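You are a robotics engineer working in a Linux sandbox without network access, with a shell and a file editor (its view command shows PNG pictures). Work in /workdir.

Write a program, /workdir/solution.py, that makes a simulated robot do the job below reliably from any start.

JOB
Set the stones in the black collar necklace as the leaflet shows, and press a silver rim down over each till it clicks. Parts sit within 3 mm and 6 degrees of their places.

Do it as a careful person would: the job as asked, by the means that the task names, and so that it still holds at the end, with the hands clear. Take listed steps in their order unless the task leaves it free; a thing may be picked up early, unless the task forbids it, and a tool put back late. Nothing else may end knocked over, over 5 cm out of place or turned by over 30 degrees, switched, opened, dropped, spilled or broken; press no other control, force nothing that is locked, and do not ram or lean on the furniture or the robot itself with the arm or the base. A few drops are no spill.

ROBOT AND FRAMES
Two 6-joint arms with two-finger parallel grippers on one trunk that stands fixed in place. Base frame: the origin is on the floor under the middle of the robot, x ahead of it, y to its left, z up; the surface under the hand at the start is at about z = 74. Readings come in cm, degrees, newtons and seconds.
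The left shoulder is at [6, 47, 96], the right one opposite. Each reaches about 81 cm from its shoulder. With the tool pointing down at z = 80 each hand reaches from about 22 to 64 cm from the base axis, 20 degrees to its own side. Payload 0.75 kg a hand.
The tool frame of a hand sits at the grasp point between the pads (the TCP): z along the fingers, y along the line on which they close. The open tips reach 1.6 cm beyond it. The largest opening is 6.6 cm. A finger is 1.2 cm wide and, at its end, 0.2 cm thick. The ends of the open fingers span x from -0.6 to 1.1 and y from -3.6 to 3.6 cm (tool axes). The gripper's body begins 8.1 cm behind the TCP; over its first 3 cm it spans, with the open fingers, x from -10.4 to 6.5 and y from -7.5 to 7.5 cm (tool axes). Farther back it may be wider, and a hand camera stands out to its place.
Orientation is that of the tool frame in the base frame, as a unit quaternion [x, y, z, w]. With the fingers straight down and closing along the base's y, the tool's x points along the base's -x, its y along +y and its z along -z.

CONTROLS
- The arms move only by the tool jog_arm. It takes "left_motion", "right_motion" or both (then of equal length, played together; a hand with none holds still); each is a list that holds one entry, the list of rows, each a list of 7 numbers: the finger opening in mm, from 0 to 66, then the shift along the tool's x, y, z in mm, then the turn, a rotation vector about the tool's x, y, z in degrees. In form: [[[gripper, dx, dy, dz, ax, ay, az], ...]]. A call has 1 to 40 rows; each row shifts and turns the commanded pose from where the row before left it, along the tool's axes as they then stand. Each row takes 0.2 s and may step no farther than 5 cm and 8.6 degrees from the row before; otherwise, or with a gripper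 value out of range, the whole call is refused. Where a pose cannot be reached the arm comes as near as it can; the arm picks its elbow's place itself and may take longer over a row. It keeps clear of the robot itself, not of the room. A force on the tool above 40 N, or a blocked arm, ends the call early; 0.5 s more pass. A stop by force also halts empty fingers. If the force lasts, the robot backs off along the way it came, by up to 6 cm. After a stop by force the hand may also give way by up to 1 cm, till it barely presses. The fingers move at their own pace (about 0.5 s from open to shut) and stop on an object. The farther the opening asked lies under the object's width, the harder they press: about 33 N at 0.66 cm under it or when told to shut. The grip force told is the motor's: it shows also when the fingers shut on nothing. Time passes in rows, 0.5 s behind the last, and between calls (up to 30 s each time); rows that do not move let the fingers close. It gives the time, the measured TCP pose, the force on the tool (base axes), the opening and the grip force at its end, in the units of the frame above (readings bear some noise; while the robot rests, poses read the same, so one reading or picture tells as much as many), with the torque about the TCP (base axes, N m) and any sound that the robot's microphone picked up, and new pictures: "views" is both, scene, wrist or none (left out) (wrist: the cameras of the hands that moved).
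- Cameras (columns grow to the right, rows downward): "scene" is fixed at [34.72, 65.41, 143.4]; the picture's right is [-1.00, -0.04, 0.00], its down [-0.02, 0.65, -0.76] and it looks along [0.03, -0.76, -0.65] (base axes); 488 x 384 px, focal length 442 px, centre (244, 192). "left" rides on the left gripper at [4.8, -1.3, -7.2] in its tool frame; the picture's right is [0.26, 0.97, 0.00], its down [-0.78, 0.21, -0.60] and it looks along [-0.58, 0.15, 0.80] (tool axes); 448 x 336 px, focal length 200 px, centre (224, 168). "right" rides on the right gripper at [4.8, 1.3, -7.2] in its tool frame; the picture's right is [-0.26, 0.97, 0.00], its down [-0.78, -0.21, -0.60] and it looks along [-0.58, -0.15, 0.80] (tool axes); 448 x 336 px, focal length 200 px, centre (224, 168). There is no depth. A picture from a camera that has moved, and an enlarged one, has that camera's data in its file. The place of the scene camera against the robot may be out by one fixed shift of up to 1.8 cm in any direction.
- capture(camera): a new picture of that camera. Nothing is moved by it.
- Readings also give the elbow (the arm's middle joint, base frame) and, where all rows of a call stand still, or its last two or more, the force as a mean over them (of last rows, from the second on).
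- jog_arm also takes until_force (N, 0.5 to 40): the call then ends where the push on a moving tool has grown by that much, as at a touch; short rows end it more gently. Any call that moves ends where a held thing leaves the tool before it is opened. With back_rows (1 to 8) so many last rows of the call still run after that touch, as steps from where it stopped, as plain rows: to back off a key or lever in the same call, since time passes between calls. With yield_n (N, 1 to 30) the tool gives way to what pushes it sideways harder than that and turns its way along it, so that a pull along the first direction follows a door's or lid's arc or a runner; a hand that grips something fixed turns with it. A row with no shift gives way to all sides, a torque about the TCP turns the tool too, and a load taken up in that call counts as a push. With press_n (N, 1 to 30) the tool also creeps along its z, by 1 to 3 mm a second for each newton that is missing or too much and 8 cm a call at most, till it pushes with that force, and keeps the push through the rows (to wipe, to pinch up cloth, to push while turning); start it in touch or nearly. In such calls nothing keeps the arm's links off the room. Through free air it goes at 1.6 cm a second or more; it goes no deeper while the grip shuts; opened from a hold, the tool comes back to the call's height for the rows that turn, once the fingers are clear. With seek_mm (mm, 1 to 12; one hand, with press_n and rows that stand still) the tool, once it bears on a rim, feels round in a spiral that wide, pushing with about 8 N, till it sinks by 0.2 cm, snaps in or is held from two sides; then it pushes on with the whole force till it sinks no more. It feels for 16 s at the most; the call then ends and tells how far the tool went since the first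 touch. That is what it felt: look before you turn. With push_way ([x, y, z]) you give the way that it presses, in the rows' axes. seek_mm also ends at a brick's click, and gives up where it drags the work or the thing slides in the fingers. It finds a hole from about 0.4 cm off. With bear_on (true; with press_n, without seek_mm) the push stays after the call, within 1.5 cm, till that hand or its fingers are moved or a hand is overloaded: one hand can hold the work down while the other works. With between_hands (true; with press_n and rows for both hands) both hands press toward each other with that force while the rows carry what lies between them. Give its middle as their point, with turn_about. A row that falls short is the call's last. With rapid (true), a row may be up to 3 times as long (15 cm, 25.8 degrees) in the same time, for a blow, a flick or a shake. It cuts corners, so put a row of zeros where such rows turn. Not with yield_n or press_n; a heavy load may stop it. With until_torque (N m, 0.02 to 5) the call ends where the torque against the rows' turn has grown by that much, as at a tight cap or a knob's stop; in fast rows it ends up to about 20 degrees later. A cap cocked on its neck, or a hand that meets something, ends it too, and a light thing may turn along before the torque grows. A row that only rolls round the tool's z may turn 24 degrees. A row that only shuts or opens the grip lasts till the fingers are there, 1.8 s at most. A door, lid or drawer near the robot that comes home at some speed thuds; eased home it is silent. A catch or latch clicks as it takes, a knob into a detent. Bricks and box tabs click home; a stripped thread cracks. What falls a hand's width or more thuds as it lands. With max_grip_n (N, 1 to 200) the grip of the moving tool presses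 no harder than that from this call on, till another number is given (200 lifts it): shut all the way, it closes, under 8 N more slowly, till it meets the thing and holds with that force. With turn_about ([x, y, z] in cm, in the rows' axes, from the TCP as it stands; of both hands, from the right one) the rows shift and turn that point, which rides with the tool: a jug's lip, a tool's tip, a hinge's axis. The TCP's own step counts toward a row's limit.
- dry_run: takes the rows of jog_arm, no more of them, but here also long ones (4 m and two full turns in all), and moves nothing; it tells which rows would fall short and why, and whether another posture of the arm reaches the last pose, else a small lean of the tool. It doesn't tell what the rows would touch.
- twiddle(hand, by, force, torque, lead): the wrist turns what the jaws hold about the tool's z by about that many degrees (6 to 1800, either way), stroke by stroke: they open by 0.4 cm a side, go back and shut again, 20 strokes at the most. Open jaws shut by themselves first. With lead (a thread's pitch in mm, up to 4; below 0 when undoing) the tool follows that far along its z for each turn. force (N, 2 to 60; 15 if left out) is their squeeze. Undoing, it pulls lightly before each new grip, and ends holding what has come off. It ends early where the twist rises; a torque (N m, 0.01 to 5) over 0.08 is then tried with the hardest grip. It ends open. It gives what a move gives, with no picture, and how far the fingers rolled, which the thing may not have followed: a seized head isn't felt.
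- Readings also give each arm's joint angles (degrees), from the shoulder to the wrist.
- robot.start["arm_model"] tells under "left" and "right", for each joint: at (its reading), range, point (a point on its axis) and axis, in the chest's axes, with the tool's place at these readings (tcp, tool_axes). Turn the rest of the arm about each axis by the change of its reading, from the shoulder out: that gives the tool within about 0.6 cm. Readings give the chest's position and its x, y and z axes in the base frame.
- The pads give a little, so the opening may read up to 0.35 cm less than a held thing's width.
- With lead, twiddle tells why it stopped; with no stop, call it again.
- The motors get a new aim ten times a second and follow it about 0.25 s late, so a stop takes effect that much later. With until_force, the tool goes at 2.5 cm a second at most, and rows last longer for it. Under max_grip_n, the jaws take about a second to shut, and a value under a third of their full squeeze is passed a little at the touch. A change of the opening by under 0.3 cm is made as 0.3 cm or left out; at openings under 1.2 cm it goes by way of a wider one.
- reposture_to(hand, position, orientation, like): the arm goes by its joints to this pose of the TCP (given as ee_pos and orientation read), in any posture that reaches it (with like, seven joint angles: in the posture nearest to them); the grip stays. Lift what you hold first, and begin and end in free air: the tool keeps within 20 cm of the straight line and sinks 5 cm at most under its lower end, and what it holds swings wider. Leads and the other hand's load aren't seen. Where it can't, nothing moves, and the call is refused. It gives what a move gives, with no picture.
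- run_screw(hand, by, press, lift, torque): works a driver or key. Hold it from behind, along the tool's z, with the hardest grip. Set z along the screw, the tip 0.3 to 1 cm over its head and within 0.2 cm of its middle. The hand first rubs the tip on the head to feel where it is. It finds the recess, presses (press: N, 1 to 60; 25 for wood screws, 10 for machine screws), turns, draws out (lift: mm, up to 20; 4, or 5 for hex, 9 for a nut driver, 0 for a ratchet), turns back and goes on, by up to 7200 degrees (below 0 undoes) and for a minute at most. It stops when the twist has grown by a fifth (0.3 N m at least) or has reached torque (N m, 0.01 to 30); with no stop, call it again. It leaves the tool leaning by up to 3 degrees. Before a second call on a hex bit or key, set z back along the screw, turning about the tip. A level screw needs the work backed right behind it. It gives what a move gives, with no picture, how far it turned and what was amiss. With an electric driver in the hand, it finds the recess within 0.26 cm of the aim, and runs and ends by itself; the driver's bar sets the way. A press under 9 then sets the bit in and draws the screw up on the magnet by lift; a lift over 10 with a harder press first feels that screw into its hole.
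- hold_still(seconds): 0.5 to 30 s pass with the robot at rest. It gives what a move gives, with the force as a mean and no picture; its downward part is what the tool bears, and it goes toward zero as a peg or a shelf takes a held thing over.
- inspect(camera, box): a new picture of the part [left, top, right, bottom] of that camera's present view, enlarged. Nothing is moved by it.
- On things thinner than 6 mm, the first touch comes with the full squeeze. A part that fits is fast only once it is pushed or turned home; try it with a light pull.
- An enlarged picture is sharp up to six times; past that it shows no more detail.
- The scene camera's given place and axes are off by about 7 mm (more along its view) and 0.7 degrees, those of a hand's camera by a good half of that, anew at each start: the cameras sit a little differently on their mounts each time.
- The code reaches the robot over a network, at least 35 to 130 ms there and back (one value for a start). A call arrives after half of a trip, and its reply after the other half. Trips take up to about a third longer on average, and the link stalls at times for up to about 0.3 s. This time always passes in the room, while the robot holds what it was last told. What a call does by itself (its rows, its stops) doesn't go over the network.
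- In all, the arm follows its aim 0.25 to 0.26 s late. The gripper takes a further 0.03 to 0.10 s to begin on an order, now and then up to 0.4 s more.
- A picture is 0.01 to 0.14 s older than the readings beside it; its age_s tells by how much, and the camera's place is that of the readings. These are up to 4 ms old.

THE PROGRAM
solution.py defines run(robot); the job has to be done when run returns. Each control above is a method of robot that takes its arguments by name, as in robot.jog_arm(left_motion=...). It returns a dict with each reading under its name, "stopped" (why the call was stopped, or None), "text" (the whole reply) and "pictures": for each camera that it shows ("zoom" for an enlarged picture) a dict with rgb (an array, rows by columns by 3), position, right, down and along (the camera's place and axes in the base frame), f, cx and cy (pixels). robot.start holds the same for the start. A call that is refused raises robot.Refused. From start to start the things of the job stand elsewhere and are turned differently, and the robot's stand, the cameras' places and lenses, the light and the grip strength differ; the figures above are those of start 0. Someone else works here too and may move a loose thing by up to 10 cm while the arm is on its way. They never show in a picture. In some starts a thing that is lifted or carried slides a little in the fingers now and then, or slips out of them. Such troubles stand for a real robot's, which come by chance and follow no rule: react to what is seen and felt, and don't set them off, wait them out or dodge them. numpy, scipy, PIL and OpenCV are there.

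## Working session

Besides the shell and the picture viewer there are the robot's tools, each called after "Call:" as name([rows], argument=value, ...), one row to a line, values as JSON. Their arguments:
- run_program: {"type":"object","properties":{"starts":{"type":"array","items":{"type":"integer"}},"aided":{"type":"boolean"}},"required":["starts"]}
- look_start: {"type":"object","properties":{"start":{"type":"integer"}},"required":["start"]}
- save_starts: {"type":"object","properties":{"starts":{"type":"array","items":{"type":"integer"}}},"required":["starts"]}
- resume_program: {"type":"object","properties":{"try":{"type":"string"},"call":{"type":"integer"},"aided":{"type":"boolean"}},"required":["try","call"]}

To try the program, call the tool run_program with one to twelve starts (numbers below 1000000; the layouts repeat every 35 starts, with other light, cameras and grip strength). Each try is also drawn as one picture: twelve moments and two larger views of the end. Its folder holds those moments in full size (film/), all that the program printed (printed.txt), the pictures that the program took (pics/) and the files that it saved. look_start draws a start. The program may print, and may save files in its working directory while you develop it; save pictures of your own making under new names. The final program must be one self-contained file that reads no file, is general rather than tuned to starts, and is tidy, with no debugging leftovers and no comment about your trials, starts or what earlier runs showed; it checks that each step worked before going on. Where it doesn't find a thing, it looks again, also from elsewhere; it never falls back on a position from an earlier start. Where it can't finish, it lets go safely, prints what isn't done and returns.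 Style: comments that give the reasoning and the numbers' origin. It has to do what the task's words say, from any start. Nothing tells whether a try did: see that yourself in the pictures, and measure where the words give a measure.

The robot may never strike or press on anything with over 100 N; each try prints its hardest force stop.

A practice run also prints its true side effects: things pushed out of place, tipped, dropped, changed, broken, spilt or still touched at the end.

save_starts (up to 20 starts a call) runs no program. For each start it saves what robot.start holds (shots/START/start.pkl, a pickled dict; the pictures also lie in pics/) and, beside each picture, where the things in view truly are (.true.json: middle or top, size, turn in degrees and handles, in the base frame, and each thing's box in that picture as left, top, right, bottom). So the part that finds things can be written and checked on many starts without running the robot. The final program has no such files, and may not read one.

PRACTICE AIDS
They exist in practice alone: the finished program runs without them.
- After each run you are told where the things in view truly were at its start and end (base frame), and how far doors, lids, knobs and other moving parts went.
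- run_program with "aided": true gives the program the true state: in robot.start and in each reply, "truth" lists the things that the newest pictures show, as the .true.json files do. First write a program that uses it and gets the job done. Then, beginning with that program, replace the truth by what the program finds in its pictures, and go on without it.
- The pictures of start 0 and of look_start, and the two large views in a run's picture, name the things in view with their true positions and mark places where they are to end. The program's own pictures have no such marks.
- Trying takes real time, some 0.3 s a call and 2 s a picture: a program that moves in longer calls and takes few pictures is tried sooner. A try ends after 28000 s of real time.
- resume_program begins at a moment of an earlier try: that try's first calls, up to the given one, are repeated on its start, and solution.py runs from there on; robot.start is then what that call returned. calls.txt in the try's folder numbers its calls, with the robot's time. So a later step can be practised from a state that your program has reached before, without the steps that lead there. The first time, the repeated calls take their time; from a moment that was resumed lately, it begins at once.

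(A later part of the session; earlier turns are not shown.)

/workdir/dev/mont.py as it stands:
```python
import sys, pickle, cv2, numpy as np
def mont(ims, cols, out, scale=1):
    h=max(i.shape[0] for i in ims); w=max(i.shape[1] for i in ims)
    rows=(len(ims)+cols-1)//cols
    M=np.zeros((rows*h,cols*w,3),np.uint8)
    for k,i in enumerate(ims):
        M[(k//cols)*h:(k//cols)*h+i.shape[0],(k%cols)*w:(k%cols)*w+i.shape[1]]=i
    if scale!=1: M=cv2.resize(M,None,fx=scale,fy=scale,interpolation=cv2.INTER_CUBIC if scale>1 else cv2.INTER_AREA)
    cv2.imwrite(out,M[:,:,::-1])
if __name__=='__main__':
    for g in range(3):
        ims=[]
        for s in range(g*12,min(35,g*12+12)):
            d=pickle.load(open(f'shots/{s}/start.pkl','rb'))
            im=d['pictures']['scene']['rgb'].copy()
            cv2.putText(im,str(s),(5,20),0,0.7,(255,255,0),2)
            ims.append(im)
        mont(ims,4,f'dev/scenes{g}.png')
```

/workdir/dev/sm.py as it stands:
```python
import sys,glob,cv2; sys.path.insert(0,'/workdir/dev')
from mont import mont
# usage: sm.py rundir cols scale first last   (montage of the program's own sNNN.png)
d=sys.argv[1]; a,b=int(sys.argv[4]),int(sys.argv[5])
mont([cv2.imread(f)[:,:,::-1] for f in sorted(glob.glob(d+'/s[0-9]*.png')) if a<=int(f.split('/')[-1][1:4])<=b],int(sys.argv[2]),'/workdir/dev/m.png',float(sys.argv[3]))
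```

View /workdir/dev/m.png

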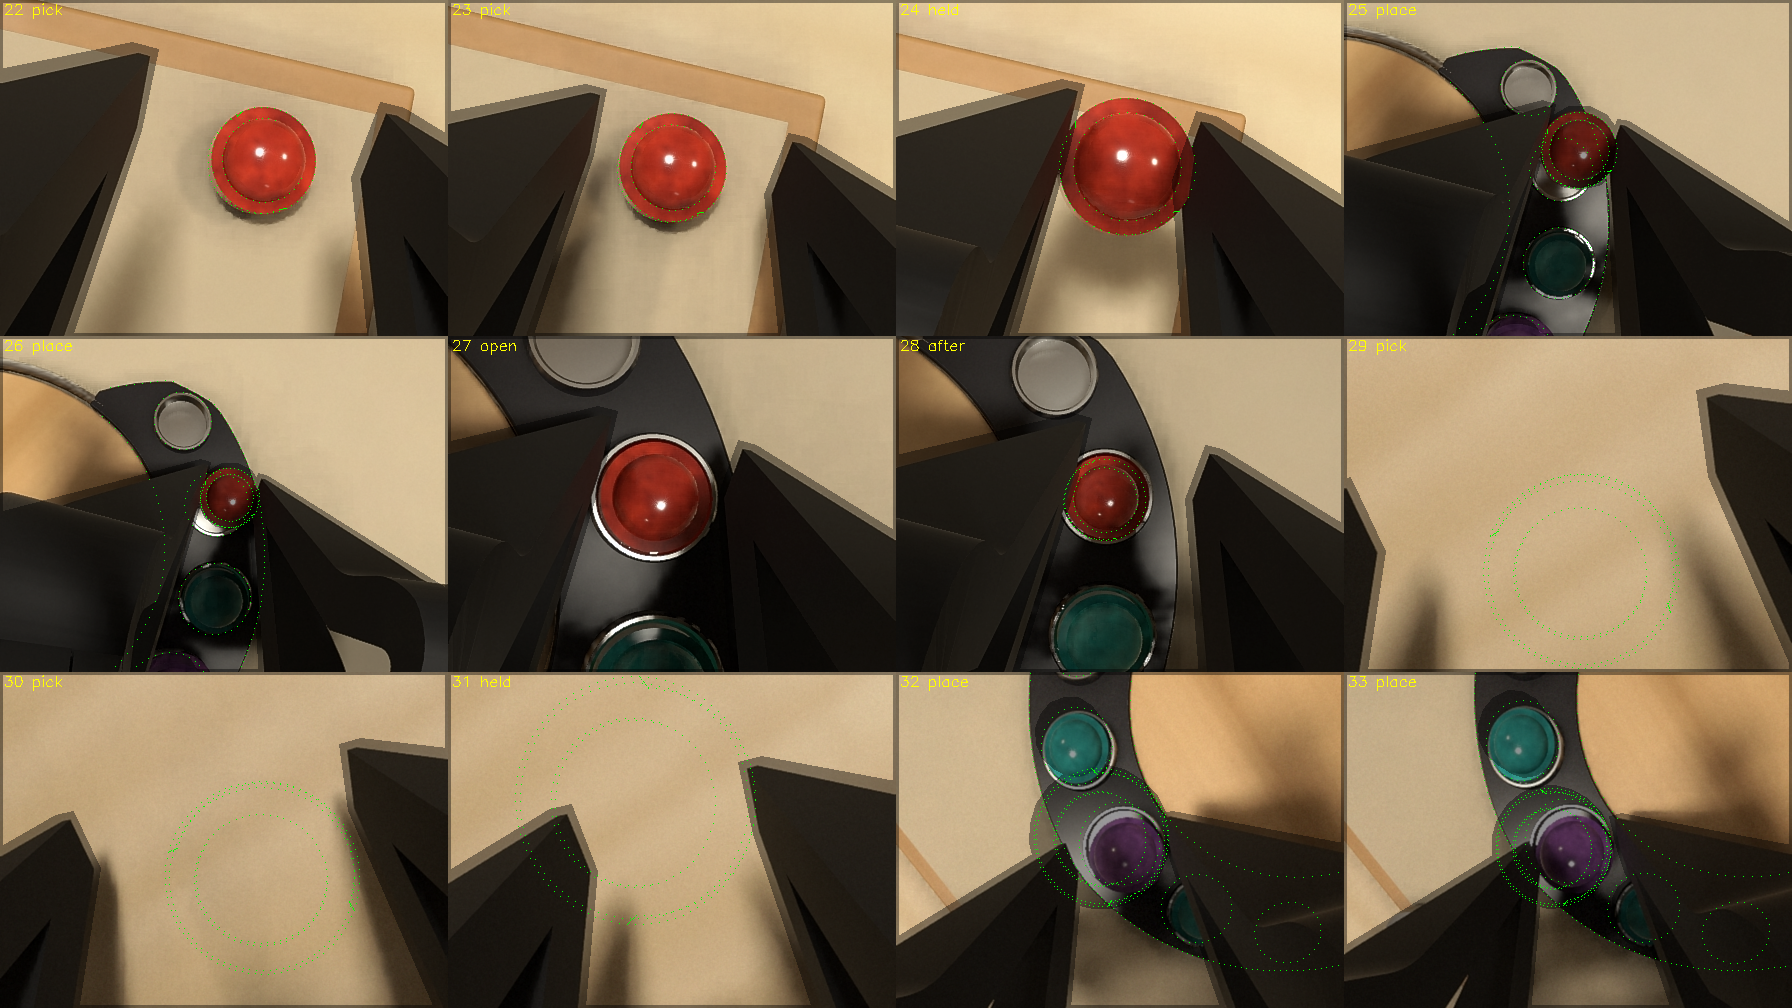

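```bash
cd /workdir && sed -n '/^##/,$p' runs/017_start21/out.txt | cut -c1-200 | sed -n '18,64p' | grep -v "held\|fit\|^F"; python3 dev/sm.py runs/017_start21 4 1 4 15
```

```text
 open [ 0.25 -0.25  0.58] F [-7.28  7.09  3.69] w 2.96 gf 0 [] [([49.1, -0.3, 76.4], 14)]
 up [ 0.31 -0.32  1.73]
 after [([49.1, -0.3, 76.4], 14)] t 102.2
## medium teal stone -27 left cost 2.2 lean 33 [-0.   0.   1.4] cpu 0.3
 err [-0.04 -0.03 -0.03] F [-13.1  12.9   4.8] w 3.36 gf 0 []
 shut F [-6.27  6.52  3.57] w 2.06 gf 29 [] [([53.4, 18.6, 75.7], 0), ([46.0, 18.8, 75.7], 0)]
 collar 27/31 [-0.22  0.02 -0.  ] [([50.0, -3.9, 80.0], 0)]
 collar 26/31 [-0.02 -0.02  0.02] [([49.8, -3.9, 77.0], 0)]
 hover [ 0.04 -0.01  0.62]
 down 0.2 [ 0.22 -0.16  0.58] [ 0.16  1.24 -0.12 -0.07  0.29  0.11] F [-13.3  15.5   4.6] w 2.06 gf 30 [] [([50.0, -3.9, 76.6], 1)]
 down -0.1 [ 0.29 -0.28  0.53] [-0.04  1.32  1.01 -0.33 -0.21 -0.27] F [ 4.6 -5.1  5.8] w 2.06 gf 30 [] [([50.0, -4.1, 76.5], 2)]
 down -0.3 [ 0.28 -0.29  0.53] [-0.08  1.49  1.1  -0.19 -0.41 -0.39] F [ 2.8 -2.6  8.1] w 2.06 gf 30 [] [([50.0, -4.1, 76.5], 2)]
 open [ 0.36 -0.31  0.63] F [-8.93  9.21  3.61] w 2.56 gf 0 [] [([50.1, -3.6, 76.1], 0)]
 up [ 0.53 -0.44  2.06]
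 after [([50.1, -3.6, 76.1], 0)] t 139.7
## medium teal stone 27 left cost 2.4 lean 36 [-0.   0.   1.4] cpu 0.3
 err [-0.22 -0.   -0.28] F [-13.5   8.6   5.1] w 3.36 gf 0 []
 shut F [-9.44  5.49  4.69] w 2.06 gf 30 [] [([64.6, 24.8, 75.7], 0)]
 collar 23/32 [-0.15 -0.22 -0.05] [([50.1, 3.4, 79.8], 0)]
 collar 31/43 [ 0.   -0.    0.02] [([50.1, -3.6, 76.1], 0), ([49.9, 3.1, 76.9], 0)]
 hover [ 0.03 -0.02  0.6 ]
 down 0.2 [0.16 0.05 0.61] [ 0.03  1.57 -0.53 -0.14  0.17  0.25] F [-12.   13.3   6.3] w 2.06 gf 30 [] [([50.1, 3.3, 76.5], 2)]
 down -0.1 [0.2  0.04 0.6 ] [ 0.33  1.9  -0.61 -0.34 -0.05  0.53] F [-10.6  15.3  10.4] w 2.06 gf 29 [] [([50.1, -3.7, 76.1], 0), ([50.1, 3.3, 76.5], 2)]
 down -0.3 [0.21 0.02 0.6 ] [ 0.33  2.14 -0.71 -0.28 -0.21  0.51] F [-13.9  17.8  13.2] w 2.06 gf 29 [] [([50.1, -3.7, 76.1], 0), ([50.1, 3.3, 76.5], 2)]
 open [0.24 0.13 0.55] F [-6.27  7.25  2.88] w 2.56 gf 0 [] [([50.0, 3.5, 76.1], 0)]
 up [0.21 0.2  1.17]
 after [([50.0, 3.5, 76.1], 0)] t 173.2
## small red stone -51.45 left cost 3.0 lean 36 [-0.   0.   1.4] cpu 0.2
 err [ 0.03  0.02 -0.06] F [ 1.6 -0.8  4.5] w 3.06 gf 0 []
 shut F [ 7.94 -3.14  6.25] w 1.78 gf 21 [] [([47.6, 29.3, 74.9], 90), ([43.6, 25.2, 75.7], 0)]
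```

View /workdir/dev/m.png

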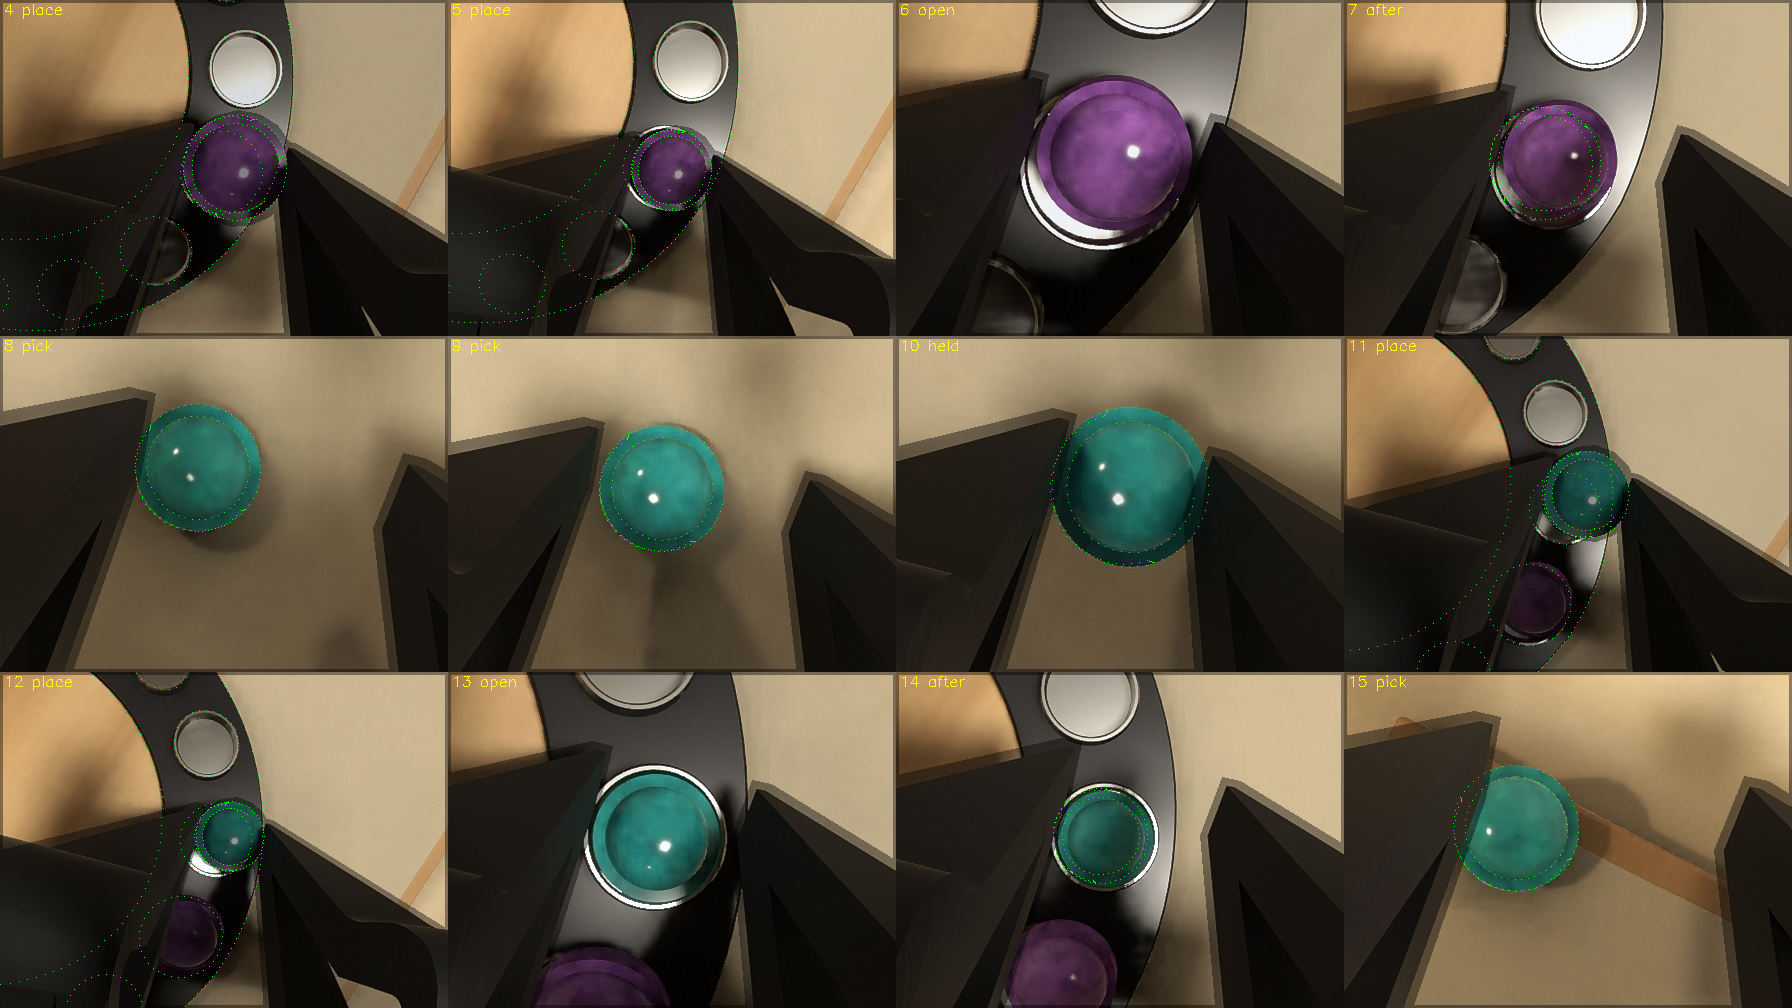

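```bash
cd /workdir; ls dev dev/src; wc -l dev/src/*.py; cat dev/build.sh; cat dev/src/00_head.py dev/src/10_kin.py dev/src/15_shapes_hand.py
```

```text
dev:
akin.py
build.sh
cal1.py
cal2.pkl
cal2.py
cal3.py
core.py
e1.py
e2.py
e3.py
e4.py
e5.py
explib.py
f1.py
f10.py
f2.py
f3.py
f4.py
f5.py
f6.py
f7.py
f8.py
f9.py
g1.py
g2.py
g3.py
geo.py
k1.py
kin.py
m.png
m1.png
mont.py
plot.py
pm.py
scenes0.png
scenes1.png
scenes2.png
sm.py
src
t1.py
t2.py
truth.py
v1.py
v2.py
v3.py
v4.py
v5.pkl
v5.py
v6.pkl
v6.py
v7.py
v8.py
vis.py
x10.py
x11.py
x12.py
x13.py
x6.py
x7.py
x8.py
x9.py
xlib.py
xsetup.py

dev/src:
00_head.py
10_kin.py
15_shapes_hand.py
20_vision.py
25_shapes.py
30_arm.py
35_room.py
40_calibrate.py
50_find.py
60_plan.py
    6 dev/src/00_head.py
   83 dev/src/10_kin.py
   14 dev/src/15_shapes_hand.py
  205 dev/src/20_vision.py
  106 dev/src/25_shapes.py
  167 dev/src/30_arm.py
  171 dev/src/35_room.py
   66 dev/src/40_calibrate.py
   21 dev/src/50_find.py
   96 dev/src/60_plan.py
  935 total
#!/bin/bash
# usage: build.sh [experiment.py]  -> /workdir/solution.py
cd /workdir/dev; python3 - "$@" <<'PY'
import glob,sys
fs=sorted(glob.glob('src/[0-8]*.py'))+(sys.argv[1:] or sorted(glob.glob('src/9*.py')))
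open('../solution.py','w').write('\n\n\n'.join(open(f).read().strip('\n') for f in fs)+'\n')
PY
python3 -m py_compile ../solution.py && rm -rf ../__pycache__
from dataclasses import dataclass, field

import cv2
import numpy as np
from scipy.optimize import least_squares
from scipy.spatial.transform import Rotation
# ---------------------------------------------------------------- kinematics
# Link lengths, the bend of the upper arm and the ranges follow from robot.start["arm_model"].
# The arm has six joints; the third of the seven readings is always zero.
UPPER_ARM, UPPER_BEND, FOREARM, HAND = 30.585, 11.227, 30.0, 19.974
Q_MIN = np.array([-175., -104, 2, -175, -105, -175])
Q_MAX = np.array([175., 70, 178, 175, 126, 175])
REAL_JOINTS = [0, 1, 3, 4, 5, 6]
MIRROR = {"left": -1, "right": 1}
SHOULDER = {"left": np.array([6., 47, 96]), "right": np.array([6., -47, 96])}
UP = np.array([0., 0, 1])


def turn(axis, degrees):
    """Rotation matrices about base axis 0, 1 or 2; takes arrays of angles too."""
    a = np.radians(degrees)
    i, j = (axis + 1) % 3, (axis + 2) % 3
    m = np.zeros(np.shape(a) + (3, 3))
    m[..., axis, axis] = 1
    m[..., i, i] = m[..., j, j] = np.cos(a)
    m[..., j, i] = np.sin(a)
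    m[..., i, j] = -np.sin(a)
    return m


def rotation(vector):
    """Rotation matrix of a rotation vector in degrees."""
    return cv2.Rodrigues(np.radians(np.asarray(vector, float)))[0]


def rotation_vector(matrix):
    return Rotation.from_matrix(matrix).as_rotvec(degrees=True)


def unit(v):
    v = np.asarray(v, float)
    return v / (np.linalg.norm(v, axis=-1, keepdims=True) + 1e-12)


def angle_between(a, b):
    return np.degrees(np.arccos(np.clip(np.sum(unit(a) * unit(b), -1), -1, 1)))


def links(side, q):
    """Elbow, wrist centre, TCP and tool axes for joint angles q (one set or many)."""
    q, m = np.asarray(q, float), MIRROR[side]
    waist = turn(2, m * q[..., 0])
    forearm = waist @ turn(1, q[..., 1] + q[..., 2])
    axes = forearm @ turn(2, m * q[..., 3]) @ turn(1, q[..., 4]) @ turn(2, m * q[..., 5])
    elbow = SHOULDER[side] + UPPER_ARM * (waist @ turn(1, q[..., 1] + UPPER_BEND))[..., 2]
    wrist = elbow + FOREARM * forearm[..., 2]
    return elbow, wrist, wrist + HAND * axes[..., 2], axes


def forward(side, q):
    return links(side, q)[2:]


def inverse(side, position, axes):
    """Joint angles with the elbow up and the wrist bent down; NaN where out of reach."""
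    m = MIRROR[side]
    w = position - HAND * axes[..., 2] - SHOULDER[side]
    cosine = (np.sum(w * w, -1) - UPPER_ARM ** 2 - FOREARM ** 2) / (2 * UPPER_ARM * FOREARM)
    bend = np.arccos(np.where(abs(cosine) <= 1, cosine, np.nan))
    heading = np.degrees(np.arctan2(w[..., 1], w[..., 0]))
    shoulder = np.degrees(np.arctan2(np.hypot(w[..., 0], w[..., 1]), w[..., 2])
                          - np.arctan2(FOREARM * np.sin(bend), UPPER_ARM + FOREARM * cosine)) - UPPER_BEND
    elbow = np.degrees(bend) + UPPER_BEND
    r = np.swapaxes(turn(2, heading) @ turn(1, shoulder + elbow), -1, -2) @ axes
    wrist = np.degrees([m * np.arctan2(r[..., 1, 2], r[..., 0, 2]), np.arccos(np.clip(r[..., 2, 2], -1, 1)),
                        m * np.arctan2(r[..., 2, 1], -r[..., 2, 0])])
    return np.stack([m * heading, shoulder, elbow, *wrist], -1)


def jacobian(side, q):
    """Shift (cm) and turn (degrees) of the tool per degree of each joint."""
    position, axes = forward(side, q + np.vstack([np.zeros(6), 1e-3 * np.eye(6)]))
    return np.vstack([(position[1:] - position[0]).T, rotation_vector(axes[1:] @ axes[0].T).T]) / 1e-3


def tool_axes(heading, lean):
    """Fingers down, closing level and leaning toward the heading; a positive lean raises the camera."""
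    return turn(2, heading) @ turn(1, 180 - np.asarray(lean, float)) @ turn(2, 180)

# ---------------------------------------------------------------- the hand's shape
# Measured in enlarged wrist pictures at several openings: the finger ends in an edge from x = -0.145 to
# 0.845 that is 0.164 thick; the slopes say how its four sides run back from there, per cm along -z.
TIP_Z, TIP_BACK, TIP_FRONT, TIP_THICK = 1.6, -.145, .845, .164
SLOPE_FRONT, SLOPE_BACK, SLOPE_OUTER, SLOPE_INNER = .19, .334, .46, .092


def finger_section(side, opening, back, margin=0.):
    """The four corners of one finger (side is 1 or -1), that far behind its end, in the tool frame."""
    inner = opening / 2 - .01
    return np.array([[x, side * y, TIP_Z - back + (margin if back == 0 else 0)]
                     for x in (TIP_BACK - SLOPE_BACK * back - margin, TIP_FRONT + SLOPE_FRONT * back + margin)
                     for y in (inner + SLOPE_INNER * back - margin, inner + TIP_THICK + SLOPE_OUTER * back + margin)])
```

```bash
cd /workdir/dev; cat src/20_vision.py src/25_shapes.py
```

```text
# ---------------------------------------------------------------- pictures and outline fitting
# Everything is found by laying the outline of a known shape over a picture. An outline is a tuple of
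# points, their tangents and the length that each point stands for. A pose is (position, axes).
ORIGIN = np.zeros(3), np.eye(3)


def shifted(pose, twist):
    """The pose shifted (cm) and turned about its own origin (degrees), both in base axes."""
    return pose[0] + twist[:3], rotation(twist[3:]) @ pose[1]


def twist_between(pose, other):
    return np.r_[other[0] - pose[0], rotation_vector(other[1] @ pose[1].T)]


def compose(outer, inner):
    return outer[0] + outer[1] @ inner[0], outer[1] @ inner[1]


def relative(outer, pose):
    return outer[1].T @ (pose[0] - outer[0]), outer[1].T @ pose[1]


def polyline(points, spacing):
    """Outline along the straight pieces between the points."""
    pieces = []
    for a, b in zip(points[:-1], points[1:]):
        a, b = np.asarray(a, float), np.asarray(b, float)
        n = int(np.ceil(np.linalg.norm(b - a) / spacing))
        pieces.append((a + np.outer((np.arange(n) + .5) / n, b - a), np.tile(unit(b - a), (n, 1)),
                       np.full(n, np.linalg.norm(b - a) / n)))
    return joined(pieces)


def circle(centre, radius, spacing):
    n = int(np.ceil(2 * np.pi * radius / spacing))
    a = (np.arange(n) + .5) * 2 * np.pi / n
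    return (centre + radius * np.c_[np.cos(a), np.sin(a), 0 * a], np.c_[-np.sin(a), np.cos(a), 0 * a],
            np.full(n, 2 * np.pi * radius / n))


def joined(outlines):
    return tuple(np.concatenate(column) for column in zip(*outlines))


def only(outline, keep):
    return tuple(column[keep] for column in outline)


def placed(outline, pose):
    return outline[0] @ pose[1].T + pose[0], outline[1] @ pose[1].T, outline[2]


def lookup(image, pixels):
    """Values of an image between its pixels; pixels has the shape (rows, columns, 2)."""
    return cv2.remap(image, pixels.astype(np.float32), None, cv2.INTER_LINEAR, borderMode=cv2.BORDER_REPLICATE)


class Picture:
    """A picture with its camera's pose and a mask of what the fingers leave free."""

    def __init__(self, shot, pose):
        self.rgb = np.ascontiguousarray(shot["rgb"])
        self.focal = shot["f"]
        self.centre = np.array([shot["cx"], shot["cy"]]) - .5
        self.pose = pose
        self.smooth = cv2.GaussianBlur(self.rgb.astype(np.float32), (0, 0), .8)
        self.free = np.zeros(self.rgb.shape[:2], np.uint8)
        self.free[3:-3, 3:-3] = 1
        self.fields = {}

    def block(self, corners):
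        """Mask out the convex hull of these points."""
        pixels = np.clip(self.project(corners), -2e4, 2e4).astype(np.int32)
        cv2.fillConvexPoly(self.free, cv2.convexHull(pixels), 0)

    def project(self, points):
        v = (points - self.pose[0]) @ self.pose[1]
        return v[..., :2] / np.maximum(v[..., 2:], .3) * self.focal + self.centre

    def ray(self, pixel):
        v = (np.asarray(pixel, float) - self.centre) / self.focal
        return unit(np.concatenate([v, np.ones(v.shape[:-1] + (1,))], -1) @ self.pose[1].T)

    def at_height(self, pixel, z):
        ray = self.ray(pixel)
        return self.pose[0] + ray * (z - self.pose[0][2]) / np.minimum(ray[..., 2:], -1e-3)

    def scale(self, point):
        """Pixels per cm at that point."""
        return self.focal / max((point - self.pose[0]) @ self.pose[1][:, 2], .3)

    def shows(self, points):
        u, v = np.clip(self.project(points), 0, np.array(self.free.shape[::-1]) - 1).round().astype(int).T
        return self.free[v, u] > 0

    def trace(self, outline):
        """Pixels, unit normals and lengths (pixels) of an outline."""
        pixels = self.project(outline[0])
        along = (self.project(outline[0] + .01 * outline[1]) - pixels) * 100
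        return pixels, unit(along)[:, ::-1] * [1, -1], np.linalg.norm(along, axis=1) * outline[2]

    def edges(self, pixels, normals, reach):
        """The best edge within reach along each normal: its offset and its contrast (0 for none)."""
        steps = np.arange(-np.ceil(reach) - 1, np.ceil(reach) + 1.1, .5)
        line = pixels[:, None] + steps[:, None] * normals[:, None]
        along = normals[:, None, ::-1] * [1, -1]
        profile = sum(lookup(self.smooth, line + k * along) for k in (-1.5, 0, 1.5)) / 3
        slope = np.linalg.norm(profile[:, 2:] - profile[:, :-2], axis=2) / (profile.mean((1, 2))[:, None] + 20)
        before, middle, after = slope[:, :-2], slope[:, 1:-1], slope[:, 2:]
        steps = steps[2:-2]
        merit = np.sqrt(np.minimum(middle, .3)) * np.exp(-(steps / reach) ** 2) * (middle >= before) * (middle > after)
        best = np.arange(len(pixels)), merit.argmax(1)
        a, b, c = before[best], middle[best], after[best]
        offsets = steps[best[1]] + .25 * np.clip((a - c) / (a - 2 * b + c - 1e-9), -1, 1)
        return offsets, np.where(merit[best] > 0, b, 0)

    def field(self, cell):
        """Edge directions as doubled angles on a grid of so many pixels: near 1 in size on a clear edge."""
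        if cell not in self.fields:
            tone = cv2.GaussianBlur(np.log(self.smooth + 20), (0, 0), .6 * cell)
            dx, dy = (cv2.Sobel(tone, cv2.CV_32F, *d, scale=cell / 8)[::cell, ::cell] for d in ((1, 0), (0, 1)))
            doubled = np.dstack([(dx * dx - dy * dy).sum(2), 2 * (dx * dy).sum(2)])
            size = np.linalg.norm(doubled, axis=2)
            # Only what stands out against its surroundings counts, so soft shadows drop out.
            self.fields[cell] = doubled / (size + .025 ** 2 + .6 * cv2.GaussianBlur(size, (0, 0), 2))[..., None]
        return self.fields[cell] * self.free[::cell, ::cell, None]

    def scores(self, outlines, reach, cell):
        """For each outline a map of the edge length that it covers when shifted by up to reach pixels."""
        n, field = int(np.ceil(reach / cell)), self.field(cell)
        limit = np.array(field.shape[1::-1]) + n
        field = np.pad(field, ((2 * n, 2 * n), (2 * n, 2 * n), (0, 0)))
        for outline in outlines:
            pixels, normals, lengths = self.trace(outline)
            cells = np.round(pixels / cell).astype(int)
            near = ((cells >= -n) & (cells < limit)).all(1)
            if not near.any():
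                yield np.zeros((2 * n + 1, 2 * n + 1))
                continue
            cells, (x, y) = cells[near], normals[near].T
            low, high = cells.min(0), cells.max(0) + 1
            template = np.zeros((*(high - low)[::-1], 2), np.float32)
            np.add.at(template, tuple((cells - low).T[::-1]), np.c_[x * x - y * y, 2 * x * y] * lengths[near, None])
            yield cv2.matchTemplate(field[low[1] + n:high[1] + 3 * n, low[0] + n:high[0] + 3 * n], template, cv2.TM_CCORR)

    def slide(self, outline_at, poses, reach, cell):
        """Each pose shifted across the view, by up to reach cm, to where it fits best: (score, pose), best first."""
        found = []
        maps = self.scores([outline_at(pose) for pose in poses], reach * self.scale(poses[0][0]), cell)
        for (position, axes), scores in zip(poses, maps):
            shift = (np.array(cv2.minMaxLoc(scores)[3]) - len(scores) // 2) * cell
            found.append((scores.max(), (position + self.pose[1][:, :2] @ shift / self.scale(position), axes)))
        return sorted(found, key=lambda entry: -entry[0])

    def levelled(self, middle, half_width, scale):
        """The view round a point as if the camera looked straight down, with so many pixels to the cm there."""
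        size, height = int(2 * half_width * scale), self.pose[0][2] - middle[2]
        axes = turn(0, 180)
        centre = size / 2 - (middle - self.pose[0]) @ axes[:, :2] * scale
        grid = np.stack(np.meshgrid(*[np.arange(size) + .5] * 2), -1)
        pixels = self.project(self.pose[0] + np.dstack([(grid - centre) / scale, np.full((size, size), height)]) @ axes.T)
        rgb = cv2.GaussianBlur(self.rgb, (0, 0), max(.4 * self.scale(middle) / scale, .1))
        level = Picture(dict(rgb=lookup(rgb, pixels), f=scale * height, cx=centre[0], cy=centre[1]), (self.pose[0], axes))
        level.free = cv2.erode(lookup(self.free, pixels), np.ones((3, 3)))
        return level


@dataclass
class Fit:
    pose: tuple
    information: np.ndarray  # of the twist, from the edges alone
    length: float            # cm of outline in view
    matched: float           # cm of it that lie on an edge


def align(picture, outline_at, pose, spread, reaches, expected=None):
    """Pull a rigid outline onto the picture's edges; spread is how far (cm, degrees) it may lie from expected."""
    expected = expected or pose
    prior = np.diag(1 / np.square(spread)) if np.ndim(spread) == 1 else np.linalg.inv(spread)
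    for reach in reaches:
        outline = outline_at(pose)
        outline = only(outline, picture.shows(outline[0]))
        if len(outline[0]) < 8:
            return Fit(pose, np.zeros((6, 6)), 0, 0)
        pixels, normals, lengths = picture.trace(outline)
        offsets, contrast = picture.edges(pixels, normals, reach)
        local = (outline[0] - picture.pose[0]) @ picture.pose[1]
        pull = np.c_[normals, -(normals * local[:, :2]).sum(1) / local[:, 2]] * picture.focal / local[:, 2:]
        pull = pull @ picture.pose[1].T
        slopes = np.c_[pull, np.radians(np.cross(outline[0] - pose[0], pull))]
        # Edge errors hang together over some 20 pixels, so that length counts as one sample of 0.5 pixels.
        clear = contrast ** 2 / (contrast ** 2 + .03 ** 2)
        trust = clear * lengths / 20 / .5 ** 2
        off, twist = twist_between(expected, pose), np.zeros(6)
        for _ in range(4):
            miss = offsets - slopes @ twist
            weights = trust / (1 + (miss / max(.6, reach / 3)) ** 2) ** 2
            information = slopes.T @ (slopes * weights[:, None])
            twist = np.linalg.solve(information + prior, slopes.T @ (weights * offsets) - prior @ off)
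        pose = shifted(pose, twist)
    near = np.exp(-((offsets - slopes @ twist) / max(1.2, reach / 2)) ** 2)
    scale = picture.scale(pose[0])
    return Fit(pose, information, lengths.sum() / scale, (clear * near * lengths).sum() / scale)

# ---------------------------------------------------------------- the work's shapes
# All measured in enlarged pictures. The collar's frame lies on the board's top under the middle of the wooden
# disc that the collar is laid round; its x points to the disc's key, away from the cups.
BOARD_THICK, BOARD_MIDDLE, BOARD_HALF = 1.1, np.array([-3.5, 0]), np.array([12., 28])
PLATE_TOP, CUP_FLOOR, DISC_TOP, CUP_TOP = .4, .5, .53, .88
DISC_RADIUS, CUP_CIRCLE, CUP_WALL = 6., 8., .19
CUP_ANGLES = (0, 27, 51.45, 73.95)
STONE_RADII = (1.3, 1.1, .95, .8)


def on_collar(angle, radius, z):
    a = np.radians(angle)
    return np.stack([-radius * np.cos(a), radius * np.sin(a), z + 0 * a], -1)


def collar_outline():
    key = [[6.1, 1.43, DISC_TOP], [7, 1.43, DISC_TOP], [7, -1.43, DISC_TOP], [6.1, -1.43, DISC_TOP]]
    angles = np.linspace(-75, 75, 61)
    edge = on_collar(angles, np.interp(abs(angles), range(0, 76, 15), (9.96, 9.92, 9.8, 9.7, 9.58, 9.41)), PLATE_TOP)
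    end = np.array([[-.79, 8.62, PLATE_TOP], [.6, 6.87, PLATE_TOP]])
    pieces = [polyline(points, .3) for points in (key, np.vstack([end[::-1] * [1, -1, 1], edge, end]))]
    disc = circle([0, 0, DISC_TOP], DISC_RADIUS, .3)
    pieces.append(only(disc, disc[0][:, 0] < 0))
    for angle, radius in zip(CUP_ANGLES, STONE_RADII):
        pieces += [circle(on_collar(a, CUP_CIRCLE, CUP_TOP), radius + CUP_WALL, .25) for a in {angle, -angle}]
    return joined(pieces)


COLLAR = collar_outline()


class Kind:
    """A turned part, given by its profile as (radius, height) corners; its frame lies in the middle of its base."""

    def __init__(self, name, size, profile, creases, hue=None):
        self.name, self.size, self.hue = name, size, hue
        self.profile, self.creases = np.array(profile), creases
        self.radius, self.height = self.profile.max(0)
        self.solid = np.zeros((150, 200), np.uint8)  # the section, in tenths of a mm
        cv2.fillPoly(self.solid, [np.round(np.vstack([self.profile * [-1, 1], self.profile[::-1]]) * 100).astype(int)
                                  if hue else np.round(self.profile * 100).astype(int)], 1)
        self.solid = cv2.erode(self.solid, np.ones((3, 3)))
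        self.solid[0] = 0
        self.views = {}

    def view(self, angle):
        """The outline for an eye in the x-z plane, that many degrees off the axis."""
        if angle not in self.views:
            eye = turn(1, angle)[:, 2]
            pieces = [circle([0, 0, self.profile[i, 1]], self.profile[i, 0], .12) for i in self.creases]
            # A smooth face draws a line where it turns away from the eye.
            for a, b in zip(self.profile[:-1], self.profile[1:]):
                if b[1] - a[1] > .3 and abs(b[0] - a[0]) < .01 and eye[0] > .1:
                    pieces += [polyline([[0, s * a[0], a[1]], [0, s * b[0], b[1]]], .12) for s in (1, -1)]
            if self.hue:
                stretch = np.array([self.radius - LEDGE] * 2 + [self.height - SHOULDER_HEIGHT])
                points, tangents, lengths = placed(circle(0, 1, .12), (0, turn(1, np.degrees(np.arctan2(*(eye / stretch)[::2])))))
                dome = (points * stretch + [0, 0, SHOULDER_HEIGHT], unit(tangents * stretch),
                        lengths * np.linalg.norm(tangents * stretch, axis=1))
                pieces.append(only(dome, points[:, 2] > .15))
            outline = joined(pieces)
            sight = outline[0][:, None] + np.arange(.04, 3.5, .03)[:, None] * eye
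            radius, height = np.hypot(sight[..., 0], sight[..., 1]), sight[..., 2]
            hidden = self.solid[np.clip(height * 100, 0, 149).astype(int), np.clip(radius * 100, 0, 199).astype(int)]
            self.views[angle] = only(outline, ~hidden.any(1))
        return self.views[angle]

    def outline(self, pose, eye):
        sight = eye - pose[0] - pose[1][:, 2] * self.height / 2
        angle = 3 * int(round(angle_between(sight, pose[1][:, 2]) / 3))
        return placed(self.view(angle), (pose[0], axes_along(pose[1][:, 2], sight)))

    def hull(self, pose, margin=0.):
        """Points whose convex hull holds the part."""
        rings = [circle([0, 0, z], self.radius + margin, .5)[0] for z in (-margin, self.height + margin)]
        return np.vstack(rings) @ pose[1].T + pose[0]


def axes_along(z, toward=(1., .01, .02)):
    """Axes with this z, and with x as near to the other direction as can be."""
    y = unit(np.cross(z, toward))
    return np.stack([np.cross(y, z), y, z], -1)


SHOULDER_HEIGHT, LEDGE, RIM_HEIGHT = .72, .2, .9


def stone(name, size, hue):
    r, height = STONE_RADII[size], (1.3, 1.2, 1.2, 1.1)[size]
    a = np.radians(np.arange(0, 91, 10))
    dome = np.c_[(r - LEDGE) * np.cos(a), SHOULDER_HEIGHT + (height - SHOULDER_HEIGHT) * np.sin(a)]
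    return Kind(name + " stone", size, [(r - .12, 0), (r, .11), (r, SHOULDER_HEIGHT), *dome], range(4), hue)


def rim(name, size):
    r = STONE_RADII[size]
    profile = [(r + .275, 0), (r + .4, 0), (r + .4, .8), (r + .3, RIM_HEIGHT), (r - .15, RIM_HEIGHT), (r - .15, .7),
               (r + .2, .6)]
    return Kind(name + " rim", size, profile, range(6))


# The leaflet's colours from the middle cup outward, with their hue on OpenCV's scale of 180.
STONES = [stone("large purple", 0, 143), stone("medium teal", 1, 88), stone("small red", 2, 178),
          stone("tiny blue", 3, 115)]
SPARES = [stone("medium yellow", 1, 22), stone("small green", 2, 65)]
RIMS = [rim(name, size) for size, name in enumerate(("large", "medium", "small", "tiny"))]
```

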